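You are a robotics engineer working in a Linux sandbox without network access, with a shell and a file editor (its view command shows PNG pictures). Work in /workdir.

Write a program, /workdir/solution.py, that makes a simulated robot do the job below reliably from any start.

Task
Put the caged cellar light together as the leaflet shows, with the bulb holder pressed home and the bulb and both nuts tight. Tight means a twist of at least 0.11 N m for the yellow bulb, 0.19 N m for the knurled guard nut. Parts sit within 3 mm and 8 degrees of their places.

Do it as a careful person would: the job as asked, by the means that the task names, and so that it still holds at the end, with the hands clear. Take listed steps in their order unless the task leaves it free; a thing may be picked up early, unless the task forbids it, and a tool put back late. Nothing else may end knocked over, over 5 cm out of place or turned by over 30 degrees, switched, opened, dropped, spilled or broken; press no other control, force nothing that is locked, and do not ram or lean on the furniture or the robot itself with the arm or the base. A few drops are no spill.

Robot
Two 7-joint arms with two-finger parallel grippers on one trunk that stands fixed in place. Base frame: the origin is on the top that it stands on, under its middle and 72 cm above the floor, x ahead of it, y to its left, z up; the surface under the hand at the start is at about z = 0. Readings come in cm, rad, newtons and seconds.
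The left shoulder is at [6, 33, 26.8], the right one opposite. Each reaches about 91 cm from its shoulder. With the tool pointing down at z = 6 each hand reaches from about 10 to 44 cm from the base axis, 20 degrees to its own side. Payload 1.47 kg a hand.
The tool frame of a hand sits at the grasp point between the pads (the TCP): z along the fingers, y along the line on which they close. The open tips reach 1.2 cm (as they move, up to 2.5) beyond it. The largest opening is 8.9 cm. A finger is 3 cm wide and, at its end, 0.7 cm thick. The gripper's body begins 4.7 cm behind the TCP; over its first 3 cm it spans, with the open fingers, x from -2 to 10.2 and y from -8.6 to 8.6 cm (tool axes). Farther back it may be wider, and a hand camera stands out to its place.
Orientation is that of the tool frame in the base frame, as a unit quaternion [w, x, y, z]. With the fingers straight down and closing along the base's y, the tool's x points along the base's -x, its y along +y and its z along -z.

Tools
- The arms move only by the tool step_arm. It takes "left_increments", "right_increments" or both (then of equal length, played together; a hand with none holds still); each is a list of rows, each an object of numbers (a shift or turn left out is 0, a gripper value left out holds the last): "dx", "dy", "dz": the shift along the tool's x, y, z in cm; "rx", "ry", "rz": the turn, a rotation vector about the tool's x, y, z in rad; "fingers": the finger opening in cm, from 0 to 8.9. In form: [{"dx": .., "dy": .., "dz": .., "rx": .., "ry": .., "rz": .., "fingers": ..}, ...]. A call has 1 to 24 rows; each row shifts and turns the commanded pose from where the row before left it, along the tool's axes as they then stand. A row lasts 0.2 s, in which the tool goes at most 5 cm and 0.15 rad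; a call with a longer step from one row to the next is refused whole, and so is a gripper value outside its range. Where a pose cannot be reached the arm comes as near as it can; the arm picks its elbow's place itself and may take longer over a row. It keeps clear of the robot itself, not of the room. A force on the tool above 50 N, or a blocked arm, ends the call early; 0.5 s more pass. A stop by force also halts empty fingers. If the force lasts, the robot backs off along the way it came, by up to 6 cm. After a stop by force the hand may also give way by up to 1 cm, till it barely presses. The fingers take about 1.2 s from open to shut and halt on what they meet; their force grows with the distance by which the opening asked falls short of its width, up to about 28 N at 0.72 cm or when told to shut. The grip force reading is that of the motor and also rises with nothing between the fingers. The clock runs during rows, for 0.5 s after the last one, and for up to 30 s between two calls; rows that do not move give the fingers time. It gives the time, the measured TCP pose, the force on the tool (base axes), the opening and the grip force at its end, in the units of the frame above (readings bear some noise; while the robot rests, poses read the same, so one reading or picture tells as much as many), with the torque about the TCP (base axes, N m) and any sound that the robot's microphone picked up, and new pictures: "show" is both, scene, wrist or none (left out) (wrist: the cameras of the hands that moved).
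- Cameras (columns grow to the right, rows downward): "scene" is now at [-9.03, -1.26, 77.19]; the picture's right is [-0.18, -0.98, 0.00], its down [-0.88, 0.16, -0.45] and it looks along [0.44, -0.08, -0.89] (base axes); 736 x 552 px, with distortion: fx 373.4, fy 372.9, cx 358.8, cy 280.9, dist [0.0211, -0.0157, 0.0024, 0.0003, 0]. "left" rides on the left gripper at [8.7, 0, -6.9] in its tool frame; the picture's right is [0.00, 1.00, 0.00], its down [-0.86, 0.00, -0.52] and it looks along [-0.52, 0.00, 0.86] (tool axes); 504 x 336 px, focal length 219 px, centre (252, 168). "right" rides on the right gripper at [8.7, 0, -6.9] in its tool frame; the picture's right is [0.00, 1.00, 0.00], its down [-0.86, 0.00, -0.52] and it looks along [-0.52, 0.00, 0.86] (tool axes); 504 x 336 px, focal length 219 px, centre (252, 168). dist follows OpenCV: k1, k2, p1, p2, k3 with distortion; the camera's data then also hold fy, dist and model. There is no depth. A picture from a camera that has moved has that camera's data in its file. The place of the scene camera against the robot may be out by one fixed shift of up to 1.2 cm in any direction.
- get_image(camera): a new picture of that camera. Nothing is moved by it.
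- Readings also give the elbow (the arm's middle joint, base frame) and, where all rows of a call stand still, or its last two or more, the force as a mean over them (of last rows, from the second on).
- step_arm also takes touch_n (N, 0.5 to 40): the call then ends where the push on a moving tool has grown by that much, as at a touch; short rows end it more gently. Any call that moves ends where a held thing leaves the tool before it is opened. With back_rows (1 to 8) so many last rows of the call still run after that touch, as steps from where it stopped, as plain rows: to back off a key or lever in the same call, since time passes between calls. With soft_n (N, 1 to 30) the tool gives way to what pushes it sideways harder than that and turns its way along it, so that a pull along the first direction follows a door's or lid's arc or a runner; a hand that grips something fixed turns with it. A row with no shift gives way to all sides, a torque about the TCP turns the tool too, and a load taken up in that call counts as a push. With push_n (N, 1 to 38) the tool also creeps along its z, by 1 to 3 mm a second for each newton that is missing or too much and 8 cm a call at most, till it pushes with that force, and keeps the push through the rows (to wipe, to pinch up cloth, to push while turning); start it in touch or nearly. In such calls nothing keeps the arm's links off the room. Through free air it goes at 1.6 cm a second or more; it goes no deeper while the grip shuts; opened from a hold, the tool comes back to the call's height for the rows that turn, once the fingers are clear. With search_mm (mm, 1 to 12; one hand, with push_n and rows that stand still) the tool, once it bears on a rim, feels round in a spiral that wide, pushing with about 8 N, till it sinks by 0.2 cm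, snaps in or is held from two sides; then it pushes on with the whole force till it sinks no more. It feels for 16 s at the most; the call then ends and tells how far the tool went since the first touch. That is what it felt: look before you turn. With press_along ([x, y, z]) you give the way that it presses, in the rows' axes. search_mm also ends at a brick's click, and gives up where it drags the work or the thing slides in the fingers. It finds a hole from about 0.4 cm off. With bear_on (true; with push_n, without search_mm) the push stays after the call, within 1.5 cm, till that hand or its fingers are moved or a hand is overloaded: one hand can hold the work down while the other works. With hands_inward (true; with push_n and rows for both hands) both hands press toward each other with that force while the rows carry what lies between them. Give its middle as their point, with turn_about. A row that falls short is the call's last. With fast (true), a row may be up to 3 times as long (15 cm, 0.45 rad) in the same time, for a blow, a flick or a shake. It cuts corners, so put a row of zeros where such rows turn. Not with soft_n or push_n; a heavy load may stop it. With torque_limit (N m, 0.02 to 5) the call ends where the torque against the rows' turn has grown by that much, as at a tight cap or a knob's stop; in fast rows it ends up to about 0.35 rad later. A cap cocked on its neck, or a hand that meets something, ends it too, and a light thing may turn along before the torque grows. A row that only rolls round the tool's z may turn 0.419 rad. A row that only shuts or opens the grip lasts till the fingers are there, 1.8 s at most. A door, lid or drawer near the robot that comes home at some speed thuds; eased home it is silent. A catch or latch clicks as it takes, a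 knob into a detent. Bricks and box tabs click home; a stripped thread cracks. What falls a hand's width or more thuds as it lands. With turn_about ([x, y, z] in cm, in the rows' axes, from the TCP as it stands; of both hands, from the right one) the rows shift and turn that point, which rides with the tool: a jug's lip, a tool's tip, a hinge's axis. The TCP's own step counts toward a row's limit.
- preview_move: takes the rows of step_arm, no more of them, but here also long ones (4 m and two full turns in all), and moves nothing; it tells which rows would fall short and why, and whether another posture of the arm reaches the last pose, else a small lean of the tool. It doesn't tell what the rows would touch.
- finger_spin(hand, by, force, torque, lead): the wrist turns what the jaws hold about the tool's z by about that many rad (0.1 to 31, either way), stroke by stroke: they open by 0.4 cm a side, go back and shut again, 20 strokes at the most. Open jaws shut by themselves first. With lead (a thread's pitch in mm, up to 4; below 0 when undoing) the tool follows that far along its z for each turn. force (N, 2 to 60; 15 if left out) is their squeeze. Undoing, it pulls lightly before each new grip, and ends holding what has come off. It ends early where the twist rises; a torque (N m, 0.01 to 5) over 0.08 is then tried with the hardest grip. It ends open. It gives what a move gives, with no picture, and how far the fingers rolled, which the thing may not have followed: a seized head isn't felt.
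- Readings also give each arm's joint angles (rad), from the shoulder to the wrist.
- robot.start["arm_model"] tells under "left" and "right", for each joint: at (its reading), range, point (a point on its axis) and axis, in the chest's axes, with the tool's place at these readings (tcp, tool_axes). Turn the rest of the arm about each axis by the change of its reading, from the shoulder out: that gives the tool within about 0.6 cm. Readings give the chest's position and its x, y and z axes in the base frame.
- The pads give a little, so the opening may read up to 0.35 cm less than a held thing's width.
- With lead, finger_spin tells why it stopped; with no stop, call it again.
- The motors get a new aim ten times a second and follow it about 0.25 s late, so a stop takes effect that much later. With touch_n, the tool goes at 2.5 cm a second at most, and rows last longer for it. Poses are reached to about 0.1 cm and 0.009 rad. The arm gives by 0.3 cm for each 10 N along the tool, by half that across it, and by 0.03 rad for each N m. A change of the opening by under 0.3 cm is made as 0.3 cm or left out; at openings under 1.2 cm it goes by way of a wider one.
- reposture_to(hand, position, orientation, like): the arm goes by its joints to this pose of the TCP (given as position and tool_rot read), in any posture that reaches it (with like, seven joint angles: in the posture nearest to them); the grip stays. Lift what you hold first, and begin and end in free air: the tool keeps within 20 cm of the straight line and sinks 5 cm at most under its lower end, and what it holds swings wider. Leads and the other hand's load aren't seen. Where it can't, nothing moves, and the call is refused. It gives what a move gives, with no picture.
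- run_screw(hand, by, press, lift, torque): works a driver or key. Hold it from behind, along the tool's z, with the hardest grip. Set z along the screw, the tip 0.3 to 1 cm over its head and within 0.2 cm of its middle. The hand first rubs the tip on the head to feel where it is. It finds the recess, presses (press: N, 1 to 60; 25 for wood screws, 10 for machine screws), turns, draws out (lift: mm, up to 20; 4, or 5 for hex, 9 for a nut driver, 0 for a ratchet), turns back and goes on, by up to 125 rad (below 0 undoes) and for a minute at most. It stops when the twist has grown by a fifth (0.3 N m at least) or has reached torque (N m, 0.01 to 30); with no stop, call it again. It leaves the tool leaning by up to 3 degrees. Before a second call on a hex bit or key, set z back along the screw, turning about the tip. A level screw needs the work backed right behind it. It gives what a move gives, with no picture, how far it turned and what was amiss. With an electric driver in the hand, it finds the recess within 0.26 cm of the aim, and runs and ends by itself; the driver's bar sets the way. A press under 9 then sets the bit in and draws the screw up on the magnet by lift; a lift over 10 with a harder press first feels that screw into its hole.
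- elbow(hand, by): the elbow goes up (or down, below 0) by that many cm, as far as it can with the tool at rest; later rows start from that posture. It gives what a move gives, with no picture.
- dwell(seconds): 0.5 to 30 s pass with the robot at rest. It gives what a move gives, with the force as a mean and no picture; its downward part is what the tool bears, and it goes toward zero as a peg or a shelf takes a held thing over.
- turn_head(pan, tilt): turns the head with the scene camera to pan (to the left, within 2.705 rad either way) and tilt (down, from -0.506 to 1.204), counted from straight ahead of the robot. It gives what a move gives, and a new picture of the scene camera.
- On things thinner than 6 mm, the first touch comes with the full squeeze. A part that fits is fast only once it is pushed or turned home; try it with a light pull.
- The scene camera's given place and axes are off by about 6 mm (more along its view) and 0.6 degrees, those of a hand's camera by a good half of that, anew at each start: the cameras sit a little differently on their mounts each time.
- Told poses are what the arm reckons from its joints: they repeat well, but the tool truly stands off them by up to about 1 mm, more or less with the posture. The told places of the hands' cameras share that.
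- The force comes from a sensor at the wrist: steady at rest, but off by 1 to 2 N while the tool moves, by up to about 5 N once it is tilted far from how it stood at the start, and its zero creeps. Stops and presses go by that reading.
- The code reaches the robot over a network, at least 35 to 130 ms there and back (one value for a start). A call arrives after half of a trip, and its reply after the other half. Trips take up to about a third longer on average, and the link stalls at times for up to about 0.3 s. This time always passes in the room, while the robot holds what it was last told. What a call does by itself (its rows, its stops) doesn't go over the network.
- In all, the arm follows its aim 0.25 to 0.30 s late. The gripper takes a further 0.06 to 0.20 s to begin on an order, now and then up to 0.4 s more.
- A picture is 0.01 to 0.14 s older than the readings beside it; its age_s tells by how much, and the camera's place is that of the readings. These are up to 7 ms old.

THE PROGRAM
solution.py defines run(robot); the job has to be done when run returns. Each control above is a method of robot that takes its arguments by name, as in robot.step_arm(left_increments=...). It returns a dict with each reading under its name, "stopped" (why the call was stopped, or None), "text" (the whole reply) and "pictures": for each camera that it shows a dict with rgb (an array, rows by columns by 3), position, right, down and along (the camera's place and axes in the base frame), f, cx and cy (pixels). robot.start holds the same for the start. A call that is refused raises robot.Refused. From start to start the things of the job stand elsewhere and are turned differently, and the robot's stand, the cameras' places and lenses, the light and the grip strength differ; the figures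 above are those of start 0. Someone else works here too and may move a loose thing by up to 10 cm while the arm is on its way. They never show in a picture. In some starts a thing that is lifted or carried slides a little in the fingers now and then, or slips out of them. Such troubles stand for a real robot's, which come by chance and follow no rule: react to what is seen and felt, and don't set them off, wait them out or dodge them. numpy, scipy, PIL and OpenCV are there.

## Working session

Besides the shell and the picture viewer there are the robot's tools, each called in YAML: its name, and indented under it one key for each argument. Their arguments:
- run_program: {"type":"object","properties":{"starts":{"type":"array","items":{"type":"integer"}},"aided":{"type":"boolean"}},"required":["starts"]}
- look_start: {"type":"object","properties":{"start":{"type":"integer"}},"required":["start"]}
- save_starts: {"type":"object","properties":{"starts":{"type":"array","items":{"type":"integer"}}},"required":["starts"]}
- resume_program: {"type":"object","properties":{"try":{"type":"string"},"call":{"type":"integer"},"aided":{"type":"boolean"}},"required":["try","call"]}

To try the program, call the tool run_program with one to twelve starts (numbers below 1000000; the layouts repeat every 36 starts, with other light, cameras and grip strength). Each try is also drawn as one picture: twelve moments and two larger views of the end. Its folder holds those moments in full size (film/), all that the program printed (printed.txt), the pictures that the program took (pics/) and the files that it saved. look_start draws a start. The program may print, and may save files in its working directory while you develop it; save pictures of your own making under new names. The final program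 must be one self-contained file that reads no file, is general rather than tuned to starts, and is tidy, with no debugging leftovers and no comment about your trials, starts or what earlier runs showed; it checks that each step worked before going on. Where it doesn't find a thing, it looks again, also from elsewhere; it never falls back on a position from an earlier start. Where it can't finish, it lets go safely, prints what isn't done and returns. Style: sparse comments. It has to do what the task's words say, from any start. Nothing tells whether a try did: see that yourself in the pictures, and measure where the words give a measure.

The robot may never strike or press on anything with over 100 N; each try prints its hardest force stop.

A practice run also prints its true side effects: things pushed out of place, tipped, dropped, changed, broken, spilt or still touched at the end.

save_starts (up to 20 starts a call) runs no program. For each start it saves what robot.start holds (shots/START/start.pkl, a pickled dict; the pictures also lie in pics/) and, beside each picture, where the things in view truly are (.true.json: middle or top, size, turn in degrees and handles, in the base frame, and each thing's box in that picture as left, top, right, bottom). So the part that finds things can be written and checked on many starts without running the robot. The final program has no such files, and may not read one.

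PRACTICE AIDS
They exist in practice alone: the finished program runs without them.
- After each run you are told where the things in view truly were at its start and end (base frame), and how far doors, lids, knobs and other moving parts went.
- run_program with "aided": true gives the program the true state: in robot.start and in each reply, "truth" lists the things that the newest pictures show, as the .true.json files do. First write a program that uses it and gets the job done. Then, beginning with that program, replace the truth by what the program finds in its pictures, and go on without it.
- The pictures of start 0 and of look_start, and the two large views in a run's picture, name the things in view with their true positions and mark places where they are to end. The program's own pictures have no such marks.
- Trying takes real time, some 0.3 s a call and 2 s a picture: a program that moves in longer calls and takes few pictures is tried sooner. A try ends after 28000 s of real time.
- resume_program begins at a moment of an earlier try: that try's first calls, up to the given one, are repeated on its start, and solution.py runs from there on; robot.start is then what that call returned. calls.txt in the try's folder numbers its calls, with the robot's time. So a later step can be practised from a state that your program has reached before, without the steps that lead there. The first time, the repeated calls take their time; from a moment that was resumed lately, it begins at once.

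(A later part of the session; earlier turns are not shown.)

```bash
cd /workdir; cat src/b_models.py src/c_kinematics.py dev/hooks.py dev/dry.py
```

```text
from a_geometry import *  # build: drop


def rod(radius, bottom, top, at=(0, 0)):
    return Turned([(0, bottom), (radius, bottom), (radius, top), (0, top)], at)


def ring(inner, outer, height):
    return Turned([(inner, 0), (outer, 0), (outer, height), (inner, height)])


def dome(radius, z):
    return [(radius * np.cos(a), z + radius * np.sin(a)) for a in np.radians(np.arange(0, 90, 12))] + [(0, z + radius)]


def bands(*rings):
    return [circle(radius, z, count=10) for radius, z in rings]


def frame_lines(low, high, z):
    points = [(low[0], low[1], z), (high[0], low[1], z), (high[0], high[1], z), (low[0], high[1], z)]
    return [line(a, b, int(norm(np.subtract(a, b)) / 1.2)) for a, b in zip(points, points[1:] + points[:1])]


def diamond(big, small, bottom, top):
    """The plate of the base or the guard, and its upper edge."""
    a = np.degrees(np.arcsin((big - small) / STUD))
    edge = []
    for side, half in ((1, 0), (-1, 180)):
        edge += [circle(small, top, (0, side * STUD), 6, (half + a, half + 180 - a)),
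                 circle(big, top, (0, 0), 8, (half - a, half + a))]
        for way in (1, -1):
            out = np.array([way * np.cos(np.radians(a)), side * np.sin(np.radians(a)), 0])
            edge.append(line(big * out + (0, 0, top), small * out + (0, side * STUD, top), 10))
    polygon = cv2.convexHull(joined(edge)[0][:, :2].astype(np.float32))[:, 0].astype(float)
    return Plate(polygon, bottom, top), edge


def base_shape():
    plate, edge = diamond(4.8, 1.2, 1.2, 1.87)
    body = Turned([(0, 1.4), (4.3, 1.4), (4.3, 4.0), (4.1, 4.22), (2.47, 4.22), (2.47, 5.5), (0, 5.5)])
    post = [(0, 1.4), (0.7, 1.4), (0.7, 5.15), (0.3, 5.15), (0.3, 6.3), (0.15, 6.6), (0, 6.6)]
    posts = [Turned(post, (0, y)) for y in (STUD, -STUD)]
    holes = [circle(0.24, 5.5, (0, y)) for y in (PIN, -PIN)]
    return Shape([plate, body, *posts, Box((3, -1, 1.8), (6, 1, 3.8))], curves=edge + holes)


def board_shape():
    rack = (2.2, -27), (7.8, -12)
    rails = [Box((-8.8, y - 0.4, 1), (-1.2, y + 0.4, 2)) for y in (22.9, 26.7)]
    return Shape([Box((-10, -30, 0), (10, 30, BOARD_TOP)), Box((*rack[0], 1), (*rack[1], 3.2))], rails,
                 frame_lines((-10, -30), (10, 30), BOARD_TOP) + frame_lines(*rack, 3.2) + [circle(1.4, 3.2, (5, -23.5))],
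                 colour=WOOD, paint=[line((x, -29, BOARD_TOP), (x, 29, BOARD_TOP), 12) for x in (-8, 8.5)])


def guard_shapes():
    """The guard, as much of it as looks alike from all sides, and the rest."""
    plate, edge = diamond(4.1, 1.1, 0, 0.4)
    knob, mouth = rod(1.1, 11.4, 13), circle(3.13, 0.4, count=30)
    hoops, bars = [circle(3.55, z, count=24) for z in (4.0, 8.1)], []
    for a in (45, 135, 225, 315):
        bow = [turn(Z, a) @ (r, 0, z) for r, z in ((3.6, 0.5), (3.6, 9.3), (3.3, 10.5), (2.2, 11.45), (1.1, 11.5))]
        bars += [line(p, q, round(norm(q - p) / 0.9)) for p, q in zip(bow, bow[1:])]
    cage = Turned([(0, 0.1), (3.75, 0.1), (3.75, 9.4), (3.45, 10.6), (2.3, 11.6), (0, 11.6)])
    holes = [circle(0.37, 0.4, (0, y)) for y in (STUD, -STUD)]
    return (Shape([plate, knob], [cage], [*edge, mouth, *holes], [Wires(hoops + bars, 0.13)]),
            Shape([knob], [cage], [mouth], [Wires(hoops, 0.13)]), Shape([plate], [], edge, [Wires(bars, 0.13)]))


def holder_shapes():
    """The bulb holder, its body and its pins."""
    body = Turned([(0, 0), (2.15, 0), (2.15, 0.8), (1.8, 0.8), (1.8, 3), (1.35, 3), (1.35, 0.87), (0, 0.87)])
    pins = [rod(0.2, -1.1, 0.1, (0, y)) for y in (PIN, -PIN)]
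    return Shape([body, *pins]), Shape([body]), Shape(pins)


def leaflet_shape():
    lean = pose((-9.7, 0, 0), turn(Y, np.degrees(np.arctan2(15.4, 26.5))))
    sheet = Box((0, -21, 0), (0.5, 21, 30.65), lean)
    a, b, c, d = apply(lean, [(0, -21, 0), (0, 21, 0), (0, 21, 30.65), (0, -21, 30.65)])
    return Shape([sheet], [Box((0.5, -21, -6), (16, 21, 24), lean), Box((4, -21, 0), (9.7, 21, 25))],
                 [line(a, b, 30), line(b, c, 24), line(c, d, 30), line(d, a, 24)])


def finger_tip(width):
    """How far the fingers reach beyond the TCP."""
    return np.sqrt(5.5 ** 2 - (width / 2 - 0.89) ** 2) - 3.0


def pad_edges(width):
    far, near, end, root = -1.41, 1.52, finger_tip(width) - 0.265, finger_tip(width) - 4.015
    sides = [((far, root + 0.5), (far, end - 0.5)), ((near, root + 0.5), (near, end - 0.5)),
             ((-1, end), (1, end)), ((-0.8, root), (0.8, root))]
    return joined([line((a[0], y, a[1]), (b[0], y, b[1]), 6) for a, b in sides for y in (width / 2, -width / 2)])


@functools.lru_cache(None)
def hand_model(width):
    """The gripper's shape, points on it and the room that each point should keep."""
    half, tip = width / 2, finger_tip(width)
    pieces = [(Box((-2.1, -5.4, -7.7), (3.5, 5.4, -4.7)), 1.5, 0.5),
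              (Box((-3.7, -4.6, -15), (3.7, 4.6, -8.2)), 2.0, 0.6),
              (Box((-5.6, -2, -12.3), (-3.2, 2, -8)), 1.5, 0.4),
              (Box((7.5, -1.8, -10.3), (11, 1.8, -6.3)), 1.4, 0.8),
              (Box((3.5, -1.4, -13), (8, 1.4, -9)), 2.0, 0.6)]
    for side in (1, -1):
        pieces += [(Box((-1.5, side * half, tip - 0.7), (1.5, side * (half + 0.7), tip)), 0.75, 0.1),
                   (Box((-1.5, side * half, tip - 4.2), (1.5, side * (half + 1.4), tip - 0.9)), 1.0, 0.15),
                   (Box((-1.1, side * (half + 0.4), tip - 5.4), (1.1, side * (half + 2.6), tip - 4.2)), 1.2, 0.3),
                   (Box((-1.1, side * (half + 0.8), -9), (1.1, side * (half + 4.2), tip - 5.6)), 1.7, 0.3)]
    skins = [box.skin(spacing) for box, spacing, _ in pieces]
    boxes = [box for box, _, _ in pieces]
    return (Shape(boxes[:3] + boxes[5:], boxes[3:5]), np.concatenate(skins),
            np.concatenate([np.full(len(skin), room) for skin, (_, _, room) in zip(skins, pieces)]))


def hand(width):
    return hand_model(round(float(np.clip(width, 0, OPEN)), 1))


OPEN = 8.9
STUD = 7.2
PIN = 0.9
BOARD_TOP = 1.2

# Ranges of redness and of yellow-green tint against the table's grey, and how soft their limits are.
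WOOD = (0.14, 0.42), (-0.14, 0.2), 0.06
COPPER = (0.42, 0.8), (-0.55, -0.08), 0.08
RED = (0.7, 9), (-9, -0.5), 0.2
YELLOW = (-0.2, 0.5), (0.2, 9), 0.14
GLASS = (-0.1, 0.15), (0.035, 0.22), 0.04

BASE = base_shape()
BOARD = board_shape()
LEAFLET = leaflet_shape()
GUARD, *GUARD_PIECES = guard_shapes()
HOLDER, *HOLDER_PIECES = holder_shapes()
COLLAR = Shape([ring(1.84, 2.35, 1.6)], colour=COPPER, paint=bands((2.1, 0.4), (2.1, 1.2)))
BULB = Shape([Turned([(0, 0), (0.5, 0), (1.28, 0.4), (1.28, 2.2), (1.35, 3.2), (1.55, 3.9), (1.75, 4.6), (2.03, 5.3),
                      *dome(2.1, 6.2)])], curves=[circle(1.31, 2.15)],
             colour=YELLOW, paint=bands((0.8, 3.3), (1.2, 4.8), (1.4, 6.9)))
GASKET = Shape([ring(2.6, 3.4, 0.5)], colour=RED, paint=[circle(3.0, 0.25, count=20)])
GLOBE = Shape([Turned([(0, 0), (3.5, 0), (3.5, 0.6), (3.0, 0.6), *dome(3.0, 8.2)], spacing=0.6)], clear=True,
              colour=GLASS, paint=bands((2.1, 2), (2.1, 4.5), (2.1, 7), (1.8, 9.3)))
NUT = Shape([Turned([(0.3, 0), (0.75, 0), (0.75, 0.5), (1.2, 0.5), (1.2, 1.5), (0.3, 1.5)], spacing=0.3)],
            colour=YELLOW, paint=bands((0.8, 1.0), (0.45, 0.4)))

MAST = Shape([rod(5.7, 0, 7), Box((-8, -2.9, 0), (8, 2.9, 10.5)), Box((-16, -3.5, 0), (3.5, 3.5, 18)),
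              Box((-20, -3.5, 0), (0, 3.5, 66))],
             [Box((-22, -12, 64), (4, 12, 95))])
TABLE = Shape(hull=[Box((-200, -200, -50), (200, 200, 0))])
SURROUNDINGS = Shape(hull=[Box((42, -200, 0), (90, 200, 200)), Box((-10, 38, 0), (20, 120, 9.5)),
                           Box((20, 42, 0), (50, 120, 29))])
UNEXPLORED = Shape(hull=[Box((10, -200, 0), (200, 200, 16)), Box((50, -200, 0), (200, 200, 30))])
LOOSE_ROOM = Box((-60, -38, 0), (26, 38, 14.5))
LEAFLET_ROOM = Box((0, -45, -10), (30, 45, 31), pose((11, 0, 0), turn(Y, 30)))
from b_models import *  # build: drop


class Linkage:
    """Kinematics of one arm, for many postures at once."""
    RADII = np.array([8.8, 7.8, 6.5, 6.5, 7.5, 6.0, 5.5, 5.5, 5.5, 6.8, 4.8, 4.8, 5.3])

    def __init__(self, model, chest):
        self.rest, self.range = np.array(model['at']), np.array(model['range'])
        self.points, self.axes = apply(chest, model['point']), unit(np.array(model['axis']) @ chest[:3, :3].T)
        u, _, v = np.linalg.svd(np.array(model['tool_axes']).T)
        self.tool = chest @ pose(model['tcp'], u @ v)
        self.cross = np.array([np.cross(np.eye(3), a) for a in self.axes])
        self.shoulder = self.points[1]
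        self.column = Thing(Shape([rod(6.5, 0, self.shoulder[2] + 6)]), pose(self.shoulder * (1, 1, 0)))
        rng = np.random.default_rng(0)
        stock = rng.uniform((0, -1.3, -1.1, 0.3, -2.7, -1.3, 0), (0, 1.3, 1.1, 3.0, 2.7, 2.7, 0), (30000, 7))
        T = self.chain(stock)[2]
        self.stock = stock[(T[:, 2, 2] < 0.3) & (T[:, 2, 3] > -3) & (T[:, 2, 3] < 50)]
        self.stock_bearings, self.stock_keys = self.keys(self.chain(self.stock)[2])

    def chain(self, q):
        """Joint points, joint axes and tool poses for postures q."""
        a = (np.atleast_2d(q) - self.rest)[..., None, None]
        turns = np.eye(3) + np.sin(a) * self.cross + (1 - np.cos(a)) * (self.cross @ self.cross)
        points, axes = np.empty((2, len(a), 7, 3))
        R, p = turns[:, 0], self.points[0]
        points[:, 0], axes[:, 0] = p, self.axes[0]
        for k in range(1, 7):
            p = p + R @ (self.points[k] - self.points[k - 1])
            points[:, k], axes[:, k] = p, R @ self.axes[k]
            R = R @ turns[:, k]
        return points, axes, poses(p + R @ (self.tool[:3, 3] - self.points[6]), R @ self.tool[:3, :3])

    def balls(self, q):
        """Centres of the spheres that cover the links, and the tool poses."""
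        points, axes, T = self.chain(q)
        shoulder, top, elbow, wrist = points[:, 1], points[:, 2], points[:, 3], points[:, 5]
        forearm = axes[:, 4] * np.sum(axes[:, 4] * (wrist - elbow), 1, keepdims=True)
        return np.stack([*(shoulder + s * (top - shoulder) + aside * axes[:, 1]
                           for s, aside in ((0, 6), (0.25, 5.5), (0.55, 1.5), (0.85, 0))), elbow - 3 * axes[:, 3],
                         *(wrist - s * forearm for s in (0.8, 0.6, 0.4)),
                         *(wrist - s * forearm + 1.5 * axes[:, 5] for s in (0.2, 0)),
                         *(T[:, :3, 3] - back * T[:, :3, 2] for back in (26, 21.5, 17.5))], 1), T

    def keys(self, T):
        """The bearing of each pose from the shoulder, and what is left of the pose without it and the roll."""
        p, z = T[:, :3, 3] - 20 * T[:, :3, 2] - self.shoulder, T[:, :3, 2]
        bearing = np.arctan2(p[:, 1], p[:, 0])
        c, s = np.cos(bearing), np.sin(bearing)
        return bearing, np.c_[np.hypot(p[:, 0], p[:, 1]) / 20, p[:, 2] / 20,
                              c * z[:, 0] + s * z[:, 1], c * z[:, 1] - s * z[:, 0], z[:, 2]]

    def seeds(self, goals, count):
        """For each goal, postures that nearly reach it."""
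        bearings, keys = self.keys(goals)
        gaps = (self.stock_keys ** 2).sum(1) - 2 * keys @ self.stock_keys.T
        nearest = np.argpartition(gaps, count, 1)[:, :count]
        q = self.stock[nearest]
        q[..., 0] = wrapped((bearings[:, None] - self.stock_bearings[nearest]) * self.axes[0, 2])
        q, goals = q.reshape(-1, 7), np.repeat(goals, count, 0)
        _, axes, T = self.chain(q)
        now, wanted = T[:, :3, 0], goals[:, :3, 0]
        q[:, 6] = np.arctan2(np.sum(np.cross(now, wanted) * axes[:, 6], 1), np.sum(now * wanted, 1))
        return np.clip(q, *self.range.T).reshape(-1, count, 7)

    def solve(self, goals, seeds, rounds=20, margin=0.08):
        """Postures near the seeds that reach the goal poses, and which of them do."""
        q = np.array(np.atleast_2d(seeds), float)
        goals = np.broadcast_to(goals, (len(q), 4, 4))
        low, high = self.range[:, 0] + margin, self.range[:, 1] - margin
        done, live = np.zeros(len(q), bool), np.arange(len(q))
        while len(live) and rounds:
            rounds -= 1
            points, axes, T = self.chain(q[live])
            miss = np.c_[(goals[live, :3, 3] - T[:, :3, 3]) / 30,
                         Rotation.from_matrix(goals[live, :3, :3] @ T[:, :3, :3].transpose(0, 2, 1)).as_rotvec()]
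            size = np.linalg.norm(miss, axis=1)
            far = size > 5e-4
            done[live[~far]] = True
            live, miss, size = live[far], miss[far], size[far]
            J = np.concatenate([np.cross(axes, T[:, None, :3, 3] - points) / 30, axes], 2)[far]
            free = np.clip(np.minimum(q[live] - low, high - q[live]) / 0.4, 0.03, 1)[..., None]
            A = J.transpose(0, 2, 1) @ (J * free) + (1e-4 + 0.02 * size ** 2)[:, None, None] * np.eye(6)
            step = (J * free @ np.linalg.solve(A, miss[..., None]))[..., 0]
            step *= 0.7 / np.abs(step).max(1, keepdims=True, initial=0.7)
            q[live] = np.clip(q[live] + step, low, high)
        return q, done

    def strain(self, q):
        """How awkward the postures are: joints near their ends, the elbow low or swung out."""
        spare = np.minimum(q - self.range[:, 0], self.range[:, 1] - q)
        return 5 * (np.maximum(0.55 - spare, 0) ** 2).sum(-1) + 0.25 * q[:, 1] ** 2 + 0.15 * q[:, 2] ** 2
import pickle as _pk, time as _tm, traceback as _tb
np.set_printoptions(precision=2,suppress=True,linewidth=200)
_LOG=open('log.txt','w')
def log(*a): print(*a,file=_LOG,flush=True)
class Proxy:
    def __init__(s,r,n=0): s._r=r; s.n=n; s.start=r.start; s.Refused=r.Refused; s.last=r.start
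    def __getattr__(s,name):
        f=getattr(s._r,name)
        def g(**k):
            s.n+=1
            try: r=f(**k)
            except s._r.Refused as e: log('  #%d %s REFUSED %s'%(s.n,name,e),{a:np.round(b,2).tolist() if a!='hand' else b for a,b in k.items() if 'incr' not in a},'from',s.last.get(k.get('hand','left')+'_joint angles')); raise
            if name=='get_image': return r
            s.last=r
            h=k.get('hand') or ('left' if 'left_increments' in k else 'right'); rows=k.get(h+'_increments',[])
            o={a:(np.round(b,2).tolist()) for a,b in k.items() if a not in('hand','position','orientation','like') and 'incr' not in a}
            extra=[l for l in r['text'].split('\n') if 'heard' in l or 'reach' in l or 'search' in l or 'sank' in l]
            log('  #%d t%.0f %s %s %s'%(s.n,r['t'],name[:6],h[0],len(rows) or ''),o or '',np.array(r[h+'_position']),'F',np.array(r[h+'_ft_force']).round(1),'Tz %.3f'%r[h+'_wrist_torque'][2],'w',r[h+'_width'],('STOP '+r['stopped'].replace('the force on the tool changed by as much as was asked','touch').split('; the commanded')[0]) if r['stopped'] else '',*extra)
            return r
        return g
_N=[0]
def draw(tag,things,views,others,focus,rad,size=300):
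    ims=[]
    for v in views:
        pts=np.concatenate([v.project(v.outline(t,[*things,*others])[0]) for t in things])
        c=v.project(np.array(focus,float)); h=rad*v.focus/max(local(v.T,focus)[2],3)
        k=size/2/h; A=np.array([[-k,0,size/2+k*c[0]],[0,-k,size/2+k*c[1]]])
        im=cv2.warpAffine(np.ascontiguousarray(v.rgb[...,::-1]),A,(size,size),flags=cv2.INTER_CUBIC); raw=im.copy()
        for p in np.clip(pts@A[:,:2].T+A[:,2],-9,9999): cv2.circle(im,tuple((p*4).astype(int)),3,(0,255,0),-1,cv2.LINE_AA,2)
        ims.append(np.r_[im,raw])
    if ims: _N[0]+=1; cv2.imwrite('o%03d_%s.jpg'%(_N[0],tag.replace(' ','_')),np.concatenate(ims,1),[cv2.IMWRITE_JPEG_QUALITY,90]); return 'o%03d'%_N[0]
def tl(T): return '%s tilt %.1f yaw %.1f'%(T[:3,3],angle(T[:3,2],Z),heading(T[:,0]))
def wrap(cls,name,after=None):
    f=getattr(cls,name)
    def g(self,*a,**k):
        t0=_tm.process_time(); r=f(self,*a,**k)
        if after: after(self,r,*a,**k)
        return r
    setattr(cls,name,g)
_V=[]
wrap(Arm,'picture',lambda s,r:(_V.append(r),_V.__delitem__(slice(0,-3))))
def _loc(s,views,part): log('LOCATED',part.name,tl(part.T),'like %.2f'%likeness(part,views,s.known),draw('loc '+part.name,[part],views,s.known,part.middle,part.size*1.5+.5),'cpu %.0f'%_tm.process_time())
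wrap(Rig,'locate',_loc)
def _sight(s,r,arm,watcher=None):
    base=bool(watcher)
    p=arm.held; vs=_V[-2:] if watcher else _V[-1:]; rel=inverse(s.base.T@p.seat)@p.T
    log('SIGHT',p.name,'rel',tl(rel),'grip',arm.grip[:3,3],'%.1f'%angle(arm.grip[:3,2],-Z),'like',np.array([likeness(p,[v],s.known) for v in vs]),'base',s.base.T[:3,3],'%.1f'%heading(s.base.T[:,0]),np.array([agreement(s.base,[v],s.known) for v in vs]),
        draw('sight '+p.name,[p]+([s.base] if base else []),vs,s.known,p.middle,p.size*1.3+2.5))
wrap(Job,'sight',_sight)
wrap(Rig,'find_parts',lambda s,r,*a,**k:log('FOUND',*['\n    %s %s'%(p.name,None if p.T is None else tl(p.T)) for p in s.loose],'cpu %.0f'%_tm.process_time()))
_search=search
def search(part,centre,reach,*a):
    T,sc=_search(part,centre,reach,*a); log('search',part.name,reach,None if T is None else tl(T),'%.2f'%sc); return T,sc
_plan=plan_carry
def plan_carry(rig,part):
    dump(rig,'plan',part=rig.parts.index(part))
    p,final=_plan(rig,part); log('PLAN',part.name,p.arm.side,'cost %.1f gap %.1f'%(p.cost,p.gap),'tilts %.0f %.0f'%(angle(-p.pick[1][:3,2],Z),angle(-p.place[1][:3,2],Z)),'final' if final else 'rest '+tl(p.there.T),'cpu %.0f'%_tm.process_time()); return p,final
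_fit=fit
_chk=Job.inspect
def _check(s,part,views=None,sunk=0.0):
    global fit
    def ff(u,views,*a,**k):
        _fit(u,views,*a,**k)
        if u[0].things==[part]: log('SEAT',part.name,tl(pose(local(s.base.T@part.seat,part.middle)-part.shape.middle,part.T[:3,:3])),'like %.2f'%likeness(part,views,s.known),len(views),'base',s.base.T[:3,3],'%.1f'%heading(s.base.T[:,0]),draw('seat '+part.name,[part,s.base],views,s.known,part.middle,part.size*1.3+2.5))
    fit=ff
    try: return _chk(s,part,views,sunk)
    finally: fit=_fit
Job.inspect=_check
_TR=[]
_stays=Rig.stays
def _st(s,part,views,within):
    r=_stays(s,part,views,within)
    if not r or within==0.5: log('STAYS',part.name,within,r,'%.2f'%likeness(part,views,s.known),'' if r else draw('stays '+part.name,[part],views,s.known,part.middle,part.size*1.5+2))
    return r
Rig.stays=_st
_stroke=Job.stroke
def _sk(s,arm,part,tool,span):
    r=_stroke(s,arm,part,tool,span); part.strokes=getattr(part,'strokes',0)+1
    if r: log('TIGHT',part.name,'after',part.strokes,'strokes of',span)
    return r
Job.stroke=_sk
_tinit=Trouble.__init__
Trouble.__init__=lambda s,m:(log('TROUBLE',m),_TR.append(m),_tinit(s,m))[2]
def snapshot(job,tag):
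    _pk.dump(dict(n=job.robot.n,things=[t.T for t in job.things[:6]],parts=[(p.T,p.seat,p.seated,p.done) for p in job.parts],mounts=[(a.mount.offset,a.mount.grey) for a in job.arms]),open('snap_%s.pkl'%tag.replace(' ','_'),'wb')); log('SNAP',tag,'call',job.robot.n)
def restore(job,path,n=0):
    d=_pk.load(open(path,'rb')); job.robot.n=n or d['n']
    for t,T in zip(job.things,d['things']): t.T=T
    for p,v in zip(job.parts,d['parts']): p.T,_,p.seated,p.done=v; p.seat=v[1] if p.seated else p.seat
    for a,(o,g) in zip(job.arms,d['mounts']): a.mount.offset,a.mount.grey=o,g
    job.canopy=Thing(Shape(hull=[LOOSE_ROOM]),job.board.T)
_ps=plan_strokes
def plan_strokes(rig,part):
    r=_ps(rig,part); log('STROKES',part.name,r[0].side,r[2],'tilt %.0f'%angle(-r[1][1][:3,2],Z),r[1][1][:3,3],'cpu %.0f'%_tm.process_time()); return r

_route=Arm.route
def _rt(s,goal,high):
    r=_route(s,goal,high)
    if r is None: log('NO ROUTE',s.side,high,s.joints,goal); dump(s.rig,'route',goal=goal,side=s.side)
    return r
Arm.route=_rt
DEBUG=0

_H=Handover.__init__
def _hi(s,rig,part):
    _H(s,rig,part); log('HANDOVER taker',s.arm.side,'cost %.1f tilt %.0f gap %.2f bearing %.0f'%(s.cost,angle(s.axis,Z),s.gap,heading(s.away)),'cpu %.0f'%_tm.process_time())
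Handover.__init__=_hi
_ins=Job.insert
def _insert(s,arm,gap):
    r=_ins(s,arm,gap)
    if DEBUG: s.sight(arm,arm.other)
    return r
Job.insert=_insert

def dump(job,tag,**k):
    st=lambda r:{a:b for a,b in r.items() if a not in('pictures','truth')}
    _pk.dump(dict(k,start=st(job.robot.start),state=st(job.state),things=[t.T for t in job.things[:6]],parts=[(p.T,p.seat,p.seated,p.done) for p in job.parts],mounts=[(a.mount.offset,a.mount.grey) for a in job.arms],n=job.robot.n,
        held=[(a.held and job.parts.index(a.held),a.grip,a.caution) for a in job.arms]),open('dump_%s_%d.pkl'%(tag,job.robot.n),'wb'))
_complete=Job.complete
def _cp(s,part):
    _complete(s,part); snapshot(s,part.name)
Job.complete=_cp
_explore=Rig.explore
def _ex(s):
    _explore(s); log('BOARD',tl(s.board.T),'base',tl(s.base.T),'leaflet',s.leaflet.T is not None,[a.mount.offset*(1,1,1,57,57,57) for a in s.arms]); snapshot(s,'explored')
Rig.explore=_ex
_run=run
def run(robot):
    p=Proxy(robot)
    try: _run(p)
    except Exception: log(_tb.format_exc()); print('EXC',_tb.format_exc()[-200:])
    log('END cpu %.0f'%_tm.process_time()); print('calls',p.n,'cpu %.0f'%_tm.process_time(),'troubles',len(_TR))
class Abort(Exception): pass
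LIMIT=3
def _guard(cls,name):
    f=getattr(cls,name)
    def g(s,*a,**k):
        if s.failures>=LIMIT: raise Abort('too many failures')
        return f(s,*a,**k)
    setattr(cls,name,g)
_guard(Job,'found_seated'); _guard(Job,'tighten')
import os as _os
log('ENV',_os.cpu_count(),{k:v for k,v in _os.environ.items() if 'THREAD' in k},cv2.getNumThreads())
"""dry.py [-v] [-p] starts...: the job with a kinematic robot and perfect sight."""
import sys,glob,pickle,time,traceback,copy,collections
import numpy as np
src='\n\n\n'.join(''.join(l for l in open(p) if '# build: drop' not in l).strip('\n') for p in sorted(glob.glob('/workdir/src/[a-z]_*.py')))
import os; fn='/tmp/sol%d.py'%os.getpid(); open(fn,'w').write(src); exec(compile(src,fn,'exec'))
np.set_printoptions(precision=2,suppress=True,linewidth=200)
ATTEMPTS=3; V='-v' in sys.argv
NAMES=dict(zip(['porcelain bulb holder','copper collar','yellow bulb','globe gasket','glass globe','wire guard'],range(6)))
class Fake:
    class Refused(Exception): pass
    def __init__(s,n):
        s.start={k:v for k,v in pickle.load(open(f'/workdir/shots/{n}/start.pkl','rb')).items() if k!='pictures'}
        s.st=dict(s.start,stopped=None,text='snap'); s.t=0; s.n=0; s.pics=0; s.expect=0; s.notes=[]
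    def put(s,arm,q):
        T=arm.linkage.chain(q)[2][0]; h=arm.side
        s.st=dict(s.st,**{h+'_position':T[:3,3],h+'_tool_rot':np.roll(Rotation.from_matrix(T[:3,:3]).as_quat(),1),h+'_joint angles':np.array(q)}); return s.st
    def reposture_to(s,hand,position,orientation,like):
        arm=s.job.arms[hand=='right']; s.t+=0.6+np.abs(like-arm.joints).max(); s.n+=1
        q=np.linspace(arm.joints,like,12); r=arm.links_room(q,arm.obstacles()).min()
        if r<0: s.notes.append('swing room %.1f'%r)
        return s.put(arm,like)
    def step_arm(s,left_increments=None,right_increments=None,**o):
        arm=s.job.arms[left_increments is None]; T=arm.aimed; q=arm.joints; s.n+=1; s.t+=0.6; qs=[]
        for row in left_increments or right_increments:
            s.t+=0.25
            if 'fingers' in row: s.t+=0.6; s.st=dict(s.st,**{arm.side+'_width':row['fingers'] or s.expect}); continue
            T=nudged(T,np.array([row[k] for k in('dx','dy','dz','rx','ry','rz')]))
            qq,ok=arm.linkage.solve(T,q,margin=0.02); q=qq[0]; qs.append(q)
            if not ok[0]: s.notes.append('SHORT '+arm.side); break
        if qs:
            ob=arm.obstacles(); r=arm.links_room(np.array(qs),ob).min()
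            if r<-0.3: s.notes.append('links %.1f'%r)
            r=hand_room(arm.linkage.chain(np.array(qs))[2],arm.width,[t for t in ob if t is not s.part]).min()
            if r<-0.25: s.notes.append('hand %.1f'%r)
        return s.put(arm,q)
class Shot:
    def __init__(s,arm): s.T=arm.pose@CAMERA; s.eye=s.T[:3,3]; arm.rig.robot.pics+=1
fit=settle=lambda *a,**k:None
likeness=agreement=lambda *a:0.5
slide_guesses=lambda *a:[]
search=lambda part,*a:(part.T,0.5)
Arm.picture=lambda s:Shot(s)
Rig.stays=lambda *a:True
Rig.notice_changes=Rig.track_base=lambda *a:None
def before(cls,name,pre):
    f=getattr(cls,name)
    def g(self,*a,**k): pre(self,*a,**k); return f(self,*a,**k)
    setattr(cls,name,g)
before(Job,'pick',lambda s,arm,plan,part,v:setattr(s.robot,'expect',part.width))
before(Job,'pass_on',lambda s,g,r,p,w:setattr(s.robot,'expect',w))
_stroke=Job.stroke
def stroke(s,arm,part,tool,span): s.robot.expect=part.width; _stroke(s,arm,part,tool,span); s.robot.notes.append('%s%d'%(arm.side[0],span)); return True
Job.stroke=stroke
_route=Arm.route
def route(s,goal,high):
    t=time.process_time(); r=_route(s,goal,high); t=time.process_time()-t
    if r is None and (t>.5 or not high): s.rig.robot.notes.append('noroute%s%d(%.0fs)'%(s.side[0],high,t))
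    if r and not high: s.rig.robot.notes.append('low')
    return r
Arm.route=route
_dt=Arm.detour
def dt(s,*a):
    t=time.process_time(); r=_dt(s,*a); s.rig.robot.notes.append('det%s%s'%(len(r)-2 if r else 'X','(%.0fs)'%(time.process_time()-t) if time.process_time()-t>1.5 else '')); return r
Arm.detour=dt
_pc=plan_carry
def plan_carry(rig,part):
    p,final=_pc(rig,part); rig.robot.notes.append('%s%d/%d c%.1f%s%s'%(p.arm.side[0],angle(-p.pick[1][:3,2],Z),angle(-p.place[1][:3,2],Z),p.cost,' g%.1f'%p.gap if p.gap else '','' if final else '->')); return p,final
_pw=Job.post_watcher
def pw(s,arm,plan):
    w=_pw(s,arm,plan)
    if not w: s.robot.notes.append('NOWATCH')
    else:
        d=(w.pose@CAMERA)[:3,3]-(s.base.T@arm.held.seat)[:3,3]; e=(arm.pose@CAMERA)[:3,3]-(s.base.T@arm.held.seat)[:3,3]
        s.robot.notes.append('w%d,%d,%d'%(norm(d),90-angle(d,Z),abs(wrapped(heading(d)-heading(e),360))))
    return w
Job.post_watcher=pw
_ti=Trouble.__init__
def ti(s,m): _ti(s,m); R.notes.append('!'+m.replace('the ','').replace(' arm finds no free way',' noway'))
Trouble.__init__=ti
def setup(n):
    global R
    R=Fake(n); job=R.job=Job(R); R.part=None
    cal=pickle.load(open(f'/workdir/dev/cache/cal{n}.pkl','rb')); job.board.T=job.room.T=cal[0]; job.base.T=cal[1]
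    job.leaflet.T=pickle.load(open(f'/workdir/dev/cache/leaf{n}.pkl','rb'))[0]; k=6
    for name,T in pickle.load(open(f'/workdir/dev/cache/ref{n}.pkl','rb')):
        if name in NAMES: job.parts[NAMES[name]].T=T
        else: job.parts[k].T=T; k+=1
    job.parts[0].T=pose(job.parts[0].T[:3,3]); job.canopy=Thing(Shape(hull=[LOOSE_ROOM]),job.board.T)
    for p in job.parts:
        up=Z*np.sign(p.axis[2])
        if angle(p.axis,up)<4: p.T=pose(p.T[:3,3],swing(p.axis,up)@p.T[:3,:3])
        skin=apply(p.T,p.core.skin); gap=(skin[:,2]-ground(job.board,skin)).min()
        if abs(gap)<0.4: p.T=shifted(p.T,-gap*Z)
    return job
def dry(n,only=None):
    t0=time.process_time(); job=setup(n); out=[]
    if only is None: job.survey(); out+=R.notes
    for k,p in enumerate(job.parts):
        if only is not None and k not in only: 
            if k<max(only): p.T,p.seated=shifted(job.base.T@p.seat,-THREAD*bool(p.torque)*Z),True
            continue
        R.notes=[]; R.part=p; t1=time.process_time()
        try: job.complete(p)
        except Trouble as e: R.notes.append('FAILED'); p.T,p.seated=job.base.T@p.seat,True
        except Exception: print(traceback.format_exc()); break
        out.append('%s[%s %.0fs]'%(p.name.replace('bulb h','h')[:2],' '.join(k+('*%d'%c if c>1 else '') for k,c in collections.Counter(R.notes).items()),time.process_time()-t1))
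    print(n,' '.join(out),'t%.0f n%d p%d cpu%.0f'%(R.t,R.n,R.pics,time.process_time()-t0),flush=True)
if __name__=='__main__':
    jobs=[(int(a.split(':')[0]),[int(c) for c in a.split(':')[1]] if ':' in a else None) for a in sys.argv[1:] if a[0]!='-']
    if '-p' in sys.argv:
        import cProfile,pstats; cProfile.run('[dry(*j) for j in jobs]','/tmp/prof'); st=pstats.Stats('/tmp/prof'); st.strip_dirs().sort_stats('cumtime').print_stats(42)
    else: [dry(*j) for j in jobs]
```

```bash
cd /workdir; grep -n "TIGHT\|STROKES\|SNAP" runs/042_start1/log.txt; n=$(grep -n "TIGHT left nut" runs/042_start1/log.txt | head -1 | cut -d: -f1); sed -n "$((n-45)),$((n+2))p" runs/042_start1/log.txt | cut -c1-190
```

```text
32:SNAP explored call 20
76:SNAP bulb holder call 67
136:SNAP collar call 128
186:STROKES bulb right 120 tilt 0 [ 31.39 -11.06  13.63] cpu 47
220:TIGHT bulb after 5 strokes of 120
226:SNAP bulb call 221
284:SNAP gasket call 285
324:SNAP globe call 329
361:SNAP guard call 371
404:STROKES left nut right 90 tilt 15 [31.28 -3.62  8.58] cpu 87
544:TIGHT left nut after 26 strokes of 90
552:SNAP left nut call 559
593:STROKES right nut left 90 tilt 15 [ 31.29 -18.55   8.63] cpu 101
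847:TIGHT right nut after 24 strokes of 90
857:SNAP right nut call 861
858:STROKES left nut right 90 tilt 15 [31.69 -3.65  8.56] cpu 104
1061:TIGHT left nut after 30 strokes of 90
1068:SNAP left nut call 1070
  #507 t873 step_a r 12 {'torque_limit': 0.1} [31.97 -3.51  8.64] F [ 0.3 -2.8  2.5] Tz -0.010 w 2.31 
  #508 t875 step_a r 1  [31.97 -3.5   8.63] F [ 0.1 -0.9 -0.2] Tz -0.030 w 3.25 
  #509 t878 step_a r 12  [31.21 -3.52  8.43] F [-0.3 -1.2 -0.2] Tz 0.030 w 3.25 
  #510 t879 step_a r 1  [31.23 -3.5   8.44] F [ 0.2 -0.3  0.3] Tz 0.030 w 2.31 
  #511 t883 step_a r 12 {'torque_limit': 0.1} [31.91 -3.69  8.46] F [-0.2 -2.2 -2.2] Tz 0.000 w 2.31 
  #512 t885 step_a r 1  [31.92 -3.62  8.49] F [ 0.  -0.8 -0.2] Tz -0.030 w 3.25 
  #513 t888 step_a r 12  [31.26 -3.6   8.63] F [-0.2 -1.4 -0.2] Tz 0.030 w 3.25 
  #514 t889 step_a r 1  [31.27 -3.65  8.62] F [-0.4 -2.1  0. ] Tz 0.020 w 2.36 
  #515 t892 step_a r 12 {'torque_limit': 0.1} [31.9  -3.63  8.57] F [-0.9 -2.7  3. ] Tz -0.010 w 2.31 
  #516 t893 step_a r 1  [31.88 -3.61  8.49] F [-0.1 -1.5  0.2] Tz -0.040 w 3.25 
  #517 t896 step_a r 12  [31.26 -3.54  8.64] F [-0.5 -1.3 -0.2] Tz 0.040 w 3.25 
  #518 t898 step_a r 1  [31.25 -3.56  8.63] F [-0.5 -1.6  0.1] Tz 0.010 w 2.36 
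  #519 t901 step_a r 12 {'torque_limit': 0.1} [31.92 -3.57  8.61] F [-0.6 -1.7  2.8] Tz -0.020 w 2.36 
  #520 t902 step_a r 1  [31.94 -3.59  8.51] F [-0.2 -0.7 -0.2] Tz -0.020 w 3.25 
  #521 t905 step_a r 12  [31.32 -3.45  8.64] F [ 0.  -1.1 -0.4] Tz 0.020 w 3.25 
  #522 t907 step_a r 1  [31.28 -3.54  8.61] F [-0.4 -1.5  0.1] Tz 0.030 w 2.36 
  #523 t909 step_a r 12 {'torque_limit': 0.1} [31.61 -3.41  8.61] F [0.3 0.1 0.5] Tz -0.100 w 2.31 STOP stopped in row 8 (right hand): the torque grew by the amount asked
  #524 t910 step_a r 1  [31.62 -3.41  8.61] F [ 0.  -0.2 -0.1] Tz 0.090 w 2.31 
  #525 t911 step_a r 1  [31.63 -3.42  8.61] F [-0.5 -0.9  0.3] Tz 0.050 w 2.31 
  #526 t912 step_a r 1  [31.64 -3.42  8.61] F [-0.2 -1.1  0.1] Tz 0.060 w 2.31 
  #527 t912 step_a r 1  [31.66 -3.42  8.61] F [-0.1 -0.6  0. ] Tz 0.050 w 2.31 
  #528 t913 step_a r 1  [31.68 -3.44  8.61] F [ 0.2 -1.   0.4] Tz 0.050 w 2.31 
  #529 t914 step_a r 1  [31.69 -3.45  8.61] F [ 0.9 -0.9  0.1] Tz 0.110 w 2.31 
  #530 t915 step_a r 1  [31.71 -3.45  8.6 ] F [-0.1 -1.2  0.4] Tz 0.070 w 2.31 
  #531 t916 step_a r 1  [31.72 -3.45  8.6 ] F [ 0.1 -1.3  0.4] Tz 0.080 w 2.31 
  #532 t916 step_a r 1  [31.74 -3.48  8.6 ] F [ 0.1 -1.6  0.1] Tz 0.070 w 2.31 
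  #533 t917 step_a r 1  [31.75 -3.48  8.6 ] F [ 0.1 -1.3 -0.2] Tz 0.100 w 2.31 
  #534 t918 step_a r 1  [31.77 -3.49  8.6 ] F [-0.1 -0.8  0. ] Tz 0.080 w 2.31 
  #535 t919 step_a r 1  [31.78 -3.49  8.6 ] F [-0.5 -1.   0. ] Tz 0.120 w 2.31 
  #536 t919 step_a r 1  [31.79 -3.49  8.6 ] F [-0.1 -1.1 -0.3] Tz 0.090 w 2.31 
  #537 t920 step_a r 1  [31.79 -3.48  8.61] F [-0.3 -1.3 -0.1] Tz 0.170 w 2.31 
  #538 t921 step_a r 1  [31.81 -3.48  8.61] F [-0.5 -1.1 -0.3] Tz 0.110 w 2.31 
  #539 t922 step_a r 1  [31.82 -3.49  8.61] F [ 0.  -1.  -0.2] Tz 0.130 w 2.31 
  #540 t923 step_a r 1  [31.83 -3.5   8.61] F [-0.3 -1.1  0.2] Tz 0.110 w 2.31 
  #541 t923 step_a r 1  [31.84 -3.49  8.61] F [ 1.2 -1.   0.1] Tz 0.090 w 2.31 
  #542 t924 step_a r 1  [31.84 -3.5   8.61] F [ 2.6 -1.3 -0.3] Tz 0.140 w 2.31 
  #543 t925 step_a r 1  [31.86 -3.53  8.6 ] F [ 0.8 -1.2  0.2] Tz 0.160 w 2.31 
  #544 t926 step_a r 1  [31.87 -3.53  8.6 ] F [ 0.4 -1.3  0.1] Tz 0.150 w 2.31 
  #545 t927 step_a r 1  [31.88 -3.54  8.6 ] F [ 0.1 -1.   0.2] Tz 0.190 w 2.31 
  #546 t927 step_a r 1  [31.89 -3.55  8.6 ] F [ 2.2 -1.6 -0.3] Tz 0.190 w 2.31 
  #547 t928 step_a r 1  [31.89 -3.55  8.6 ] F [ 2.7 -1.6 -0.1] Tz 0.190 w 2.31 
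  #548 t929 step_a r 1  [31.9  -3.56  8.6 ] F [ 0.9 -1.4 -0.3] Tz 0.190 w 2.31 
  #549 t930 step_a r 1  [31.9  -3.57  8.6 ] F [ 2.3 -1.5 -0.1] Tz 0.180 w 2.31 
  #550 t930 step_a r 1  [31.91 -3.57  8.6 ] F [ 1.  -1.5  0.1] Tz 0.270 w 2.31 
  #551 t932 step_a r 1  [31.91 -3.58  8.6 ] F [-0.1 -1.1 -0.2] Tz -0.040 w 3.25 
TIGHT left nut after 26 strokes of 90
  #552 t933 step_a r 1  [31.91 -3.58  8.59] F [-0.2 -1.  -0.2] Tz -0.030 w 3.96 
  #553 t936 step_a r 11  [31.87 -3.53 14.68] F [ 0.1 -1.1 -0.3] Tz -0.050 w 3.96 
```

```bash
cd /workdir; n=$(grep -n "TIGHT bulb" runs/042_start1/log.txt | head -1 | cut -d: -f1); sed -n "$((n-32)),$((n+2))p" runs/042_start1/log.txt | cut -c1-170;  n=$(grep -n "TIGHT right nut" runs/042_start1/log.txt | head -1 | cut -d: -f1); sed -n "$((n-25)),$((n+2))p" runs/042_start1/log.txt | cut -c1-170; ls runs/042_start1 | grep -v "^o[0-9]" | head -30; tail -30 runs/042_start1/printed.txt
```

```text
  #184 t310 repost r   [ 32.84 -11.69  25.36] F [ 0.7 -0.5 -0.2] Tz 0.000 w 5.76 
  #185 t312 repost r   [ 31.38 -11.07  19.57] F [ 0.4 -0.5 -0.4] Tz 0.010 w 5.76 
  #186 t316 step_a r 15 {'touch_n': 6} [ 31.44 -11.07  13.59] F [ 0.2 -0.7  0.1] Tz 0.010 w 5.76 
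  #187 t318 step_a r 1  [ 31.43 -11.08  13.58] F [ 0.1 -0.7  0.3] Tz -0.010 w 4.08 
  #188 t322 step_a r 16 {'torque_limit': 0.06} [ 31.37 -11.08  13.47] F [ 0.2 -0.2 -0.2] Tz 0.010 w 4.08 
  #189 t323 step_a r 1  [ 31.37 -11.08  13.47] F [ 0.4 -0.5 -0.2] Tz 0.010 w 5.0 
  #190 t327 step_a r 15  [ 31.37 -11.02  13.55] F [ 0.  -0.5 -0.4] Tz 0.000 w 5.0 
  #191 t329 step_a r 1  [ 31.4  -11.05  13.55] F [ 0.1 -0.5 -0.1] Tz 0.000 w 4.11 
  #192 t334 step_a r 16 {'torque_limit': 0.06} [ 31.39 -11.08  13.42] F [-0.2 -0.7  2.4] Tz 0.020 w 4.11 
  #193 t335 step_a r 1  [ 31.39 -11.08  13.41] F [ 0.4 -0.5 -0.3] Tz 0.000 w 4.96 
  #194 t339 step_a r 16  [ 31.36 -11.08  13.57] F [ 0.  -0.3 -0.6] Tz 0.000 w 4.96 
  #195 t341 step_a r 1  [ 31.36 -11.04  13.61] F [ 0.1 -0.3 -0.2] Tz 0.010 w 4.08 
  #196 t346 step_a r 16 {'torque_limit': 0.06} [ 31.35 -11.09  13.5 ] F [-1.3 -0.7  2.5] Tz 0.020 w 4.08 
  #197 t348 step_a r 1  [ 31.34 -11.07  13.37] F [ 0.6 -0.8 -0.2] Tz 0.000 w 5.0 
  #198 t351 step_a r 15  [ 31.39 -11.03  13.53] F [ 0.3 -0.6 -0.3] Tz 0.000 w 5.0 
  #199 t353 step_a r 1  [ 31.39 -11.02  13.54] F [ 0.5 -0.6 -0.1] Tz 0.000 w 4.08 
  #200 t359 step_a r 16 {'torque_limit': 0.06} [ 31.41 -11.08  13.43] F [ 0.4 -0.8 -0.2] Tz 0.020 w 4.08 
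  #201 t361 step_a r 1  [ 31.42 -11.08  13.43] F [ 0.5 -0.7 -0.4] Tz 0.010 w 5.03 
  #202 t364 step_a r 15  [ 31.42 -11.08  13.48] F [ 0.6 -1.  -0.4] Tz 0.010 w 5.03 
  #203 t366 step_a r 1  [ 31.38 -11.04  13.48] F [ 0.1 -0.6 -0.5] Tz 0.010 w 4.11 
  #204 t368 step_a r 16 {'torque_limit': 0.06} [ 31.37 -11.03  13.44] F [ 0.1 -0.8 -0.9] Tz -0.070 w 4.11 STOP stopped in row 6 (right hand): the torque grew by the amoun
  #205 t369 step_a r 1  [ 31.37 -11.03  13.44] F [ 0.6 -1.  -0.4] Tz 0.080 w 4.11 
  #206 t370 step_a r 1  [ 31.37 -11.03  13.44] F [ 0.3 -0.6 -0.7] Tz 0.100 w 4.11 
  #207 t371 step_a r 1  [ 31.37 -11.03  13.44] F [ 0.2 -0.3 -0.5] Tz 0.110 w 4.11 
  #208 t372 step_a r 1  [ 31.37 -11.03  13.43] F [ 0.1 -0.5 -0.8] Tz 0.120 w 4.11 
  #209 t372 step_a r 1  [ 31.37 -11.03  13.43] F [ 0.2 -0.6 -0.2] Tz 0.130 w 4.11 
  #210 t373 step_a r 1  [ 31.37 -11.03  13.43] F [ 0.5 -0.9 -0.4] Tz 0.120 w 4.11 
  #211 t374 step_a r 1  [ 31.37 -11.03  13.43] F [ 0.5 -1.  -0.8] Tz 0.160 w 4.11 
  #212 t375 step_a r 1  [ 31.36 -11.02  13.4 ] F [ 0.2 -1.2 -0.4] Tz 0.160 w 4.11 
  #213 t376 step_a r 1  [ 31.35 -11.02  13.4 ] F [ 0.1 -0.8 -0.4] Tz 0.180 w 4.11 
  #214 t376 step_a r 1  [ 31.34 -11.02  13.4 ] F [ 0.  -0.8 -0.7] Tz 0.190 w 4.11 
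  #215 t378 step_a r 1  [ 31.35 -11.02  13.39] F [ 0.1 -0.5 -0.7] Tz 0.000 w 4.96 
TIGHT bulb after 5 strokes of 120
  #216 t379 step_a r 1  [ 31.34 -11.02  13.39] F [ 0.1 -0.5 -0.7] Tz 0.010 w 5.76 
  #217 t381 step_a r 10  [ 31.37 -11.03  19.49] F [ 0.3 -0.6 -0.7] Tz 0.000 w 5.76 
  #827 t1316 step_a l 1  [ 31.31 -18.67   8.7 ] F [ 0.7 -0.1  0.5] Tz 0.210 w 2.31 
  #828 t1317 step_a l 1  [ 31.3  -18.68   8.7 ] F [ 0.8 -0.5  0.3] Tz 0.240 w 2.31 
  #829 t1318 step_a l 1  [ 31.29 -18.68   8.7 ] F [ 0.9 -0.1  0.5] Tz 0.250 w 2.31 
  #830 t1319 step_a l 1  [ 31.27 -18.69   8.7 ] F [0.7 0.  0.4] Tz 0.220 w 2.31 
  #831 t1320 step_a l 1  [ 31.26 -18.69   8.7 ] F [0.4 0.  0.7] Tz 0.260 w 2.31 
  #832 t1320 step_a l 1  [ 31.21 -18.68   8.68] F [ 0.4 -0.5  0.3] Tz 0.250 w 2.31 
  #833 t1321 step_a l 1  [ 31.2  -18.68   8.68] F [ 0.9 -0.3  0.2] Tz 0.240 w 2.31 
  #834 t1322 step_a l 1  [ 31.19 -18.69   8.68] F [ 0.3 -0.3  0.3] Tz 0.230 w 2.31 
  #835 t1323 step_a l 1  [ 31.18 -18.69   8.68] F [-0.2 -0.4  0.4] Tz 0.290 w 2.31 
  #836 t1324 step_a l 1  [ 31.17 -18.69   8.68] F [-1.6  0.8  0.9] Tz 0.260 w 2.31 
  #837 t1324 step_a l 1  [ 31.16 -18.7    8.68] F [ 0.5 -0.5  0.3] Tz 0.270 w 2.31 
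  #838 t1325 step_a l 1  [ 31.16 -18.71   8.68] F [-1.4  0.9  0.9] Tz 0.270 w 2.31 
  #839 t1326 step_a l 1  [ 31.14 -18.72   8.68] F [ 0.1 -0.1  0. ] Tz 0.230 w 2.31 
  #840 t1327 step_a l 1  [ 31.14 -18.72   8.68] F [-1.5  1.1  0.9] Tz 0.290 w 2.31 
  #841 t1328 step_a l 1  [ 31.13 -18.72   8.68] F [-1.4  1.1  0.4] Tz 0.270 w 2.36 
  #842 t1328 step_a l 1  [ 31.11 -18.73   8.68] F [0.  0.  0.3] Tz 0.280 w 2.36 
  #843 t1329 step_a l 1  [ 31.1  -18.73   8.68] F [-1.7  0.7  0.2] Tz 0.260 w 2.36 
  #844 t1330 step_a l 1  [ 31.09 -18.73   8.68] F [-0.1 -0.3  0.1] Tz 0.290 w 2.36 
  #845 t1331 step_a l 1  [ 31.08 -18.73   8.68] F [-1.5  0.7  0.9] Tz 0.290 w 2.36 
  #846 t1332 step_a l 1  [ 31.08 -18.74   8.68] F [-1.5  0.4  0.1] Tz 0.260 w 2.36 
  #847 t1332 step_a l 1  [ 31.05 -18.75   8.67] F [-1.9  0.8  0.7] Tz 0.310 w 2.36 
  #848 t1333 step_a l 1  [ 31.04 -18.74   8.67] F [-1.4 -1.6  0.1] Tz 0.290 w 2.36 
  #849 t1334 step_a l 1  [ 31.03 -18.74   8.67] F [-1.6 -1.4  0.1] Tz 0.270 w 2.36 
  #850 t1335 step_a l 1  [ 31.02 -18.74   8.67] F [-1.8 -1.2  0.3] Tz 0.330 w 2.36 
  #851 t1336 step_a l 1  [ 31.1  -18.71   8.66] F [ 0.9 -0.4  0.2] Tz 0.020 w 3.25 
TIGHT right nut after 24 strokes of 90
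  #852 t1337 step_a l 1  [ 31.09 -18.71   8.65] F [ 0.8 -0.4  0.2] Tz 0.020 w 3.96 
  #853 t1340 step_a l 11  [ 31.15 -18.72  14.69] F [ 0.8 -0.3  0. ] Tz 0.010 w 3.96 
calls.txt
dump_plan_142.pkl
dump_plan_29.pkl
dump_plan_295.pkl
dump_plan_336.pkl
dump_plan_382.pkl
dump_plan_569.pkl
dump_plan_79.pkl
dump_plan_94.pkl
dump_route_395.pkl
dump_route_414.pkl
dump_route_579.pkl
dump_route_600.pkl
dump_route_82.pkl
film
film.png
log.txt
pics
printed.txt
snap_bulb.pkl
snap_bulb_holder.pkl
snap_collar.pkl
snap_explored.pkl
snap_gasket.pkl
snap_globe.pkl
snap_guard.pkl
snap_left_nut.pkl
snap_right_nut.pkl
solution.py
calls 1071 cpu 106 troubles 1
```

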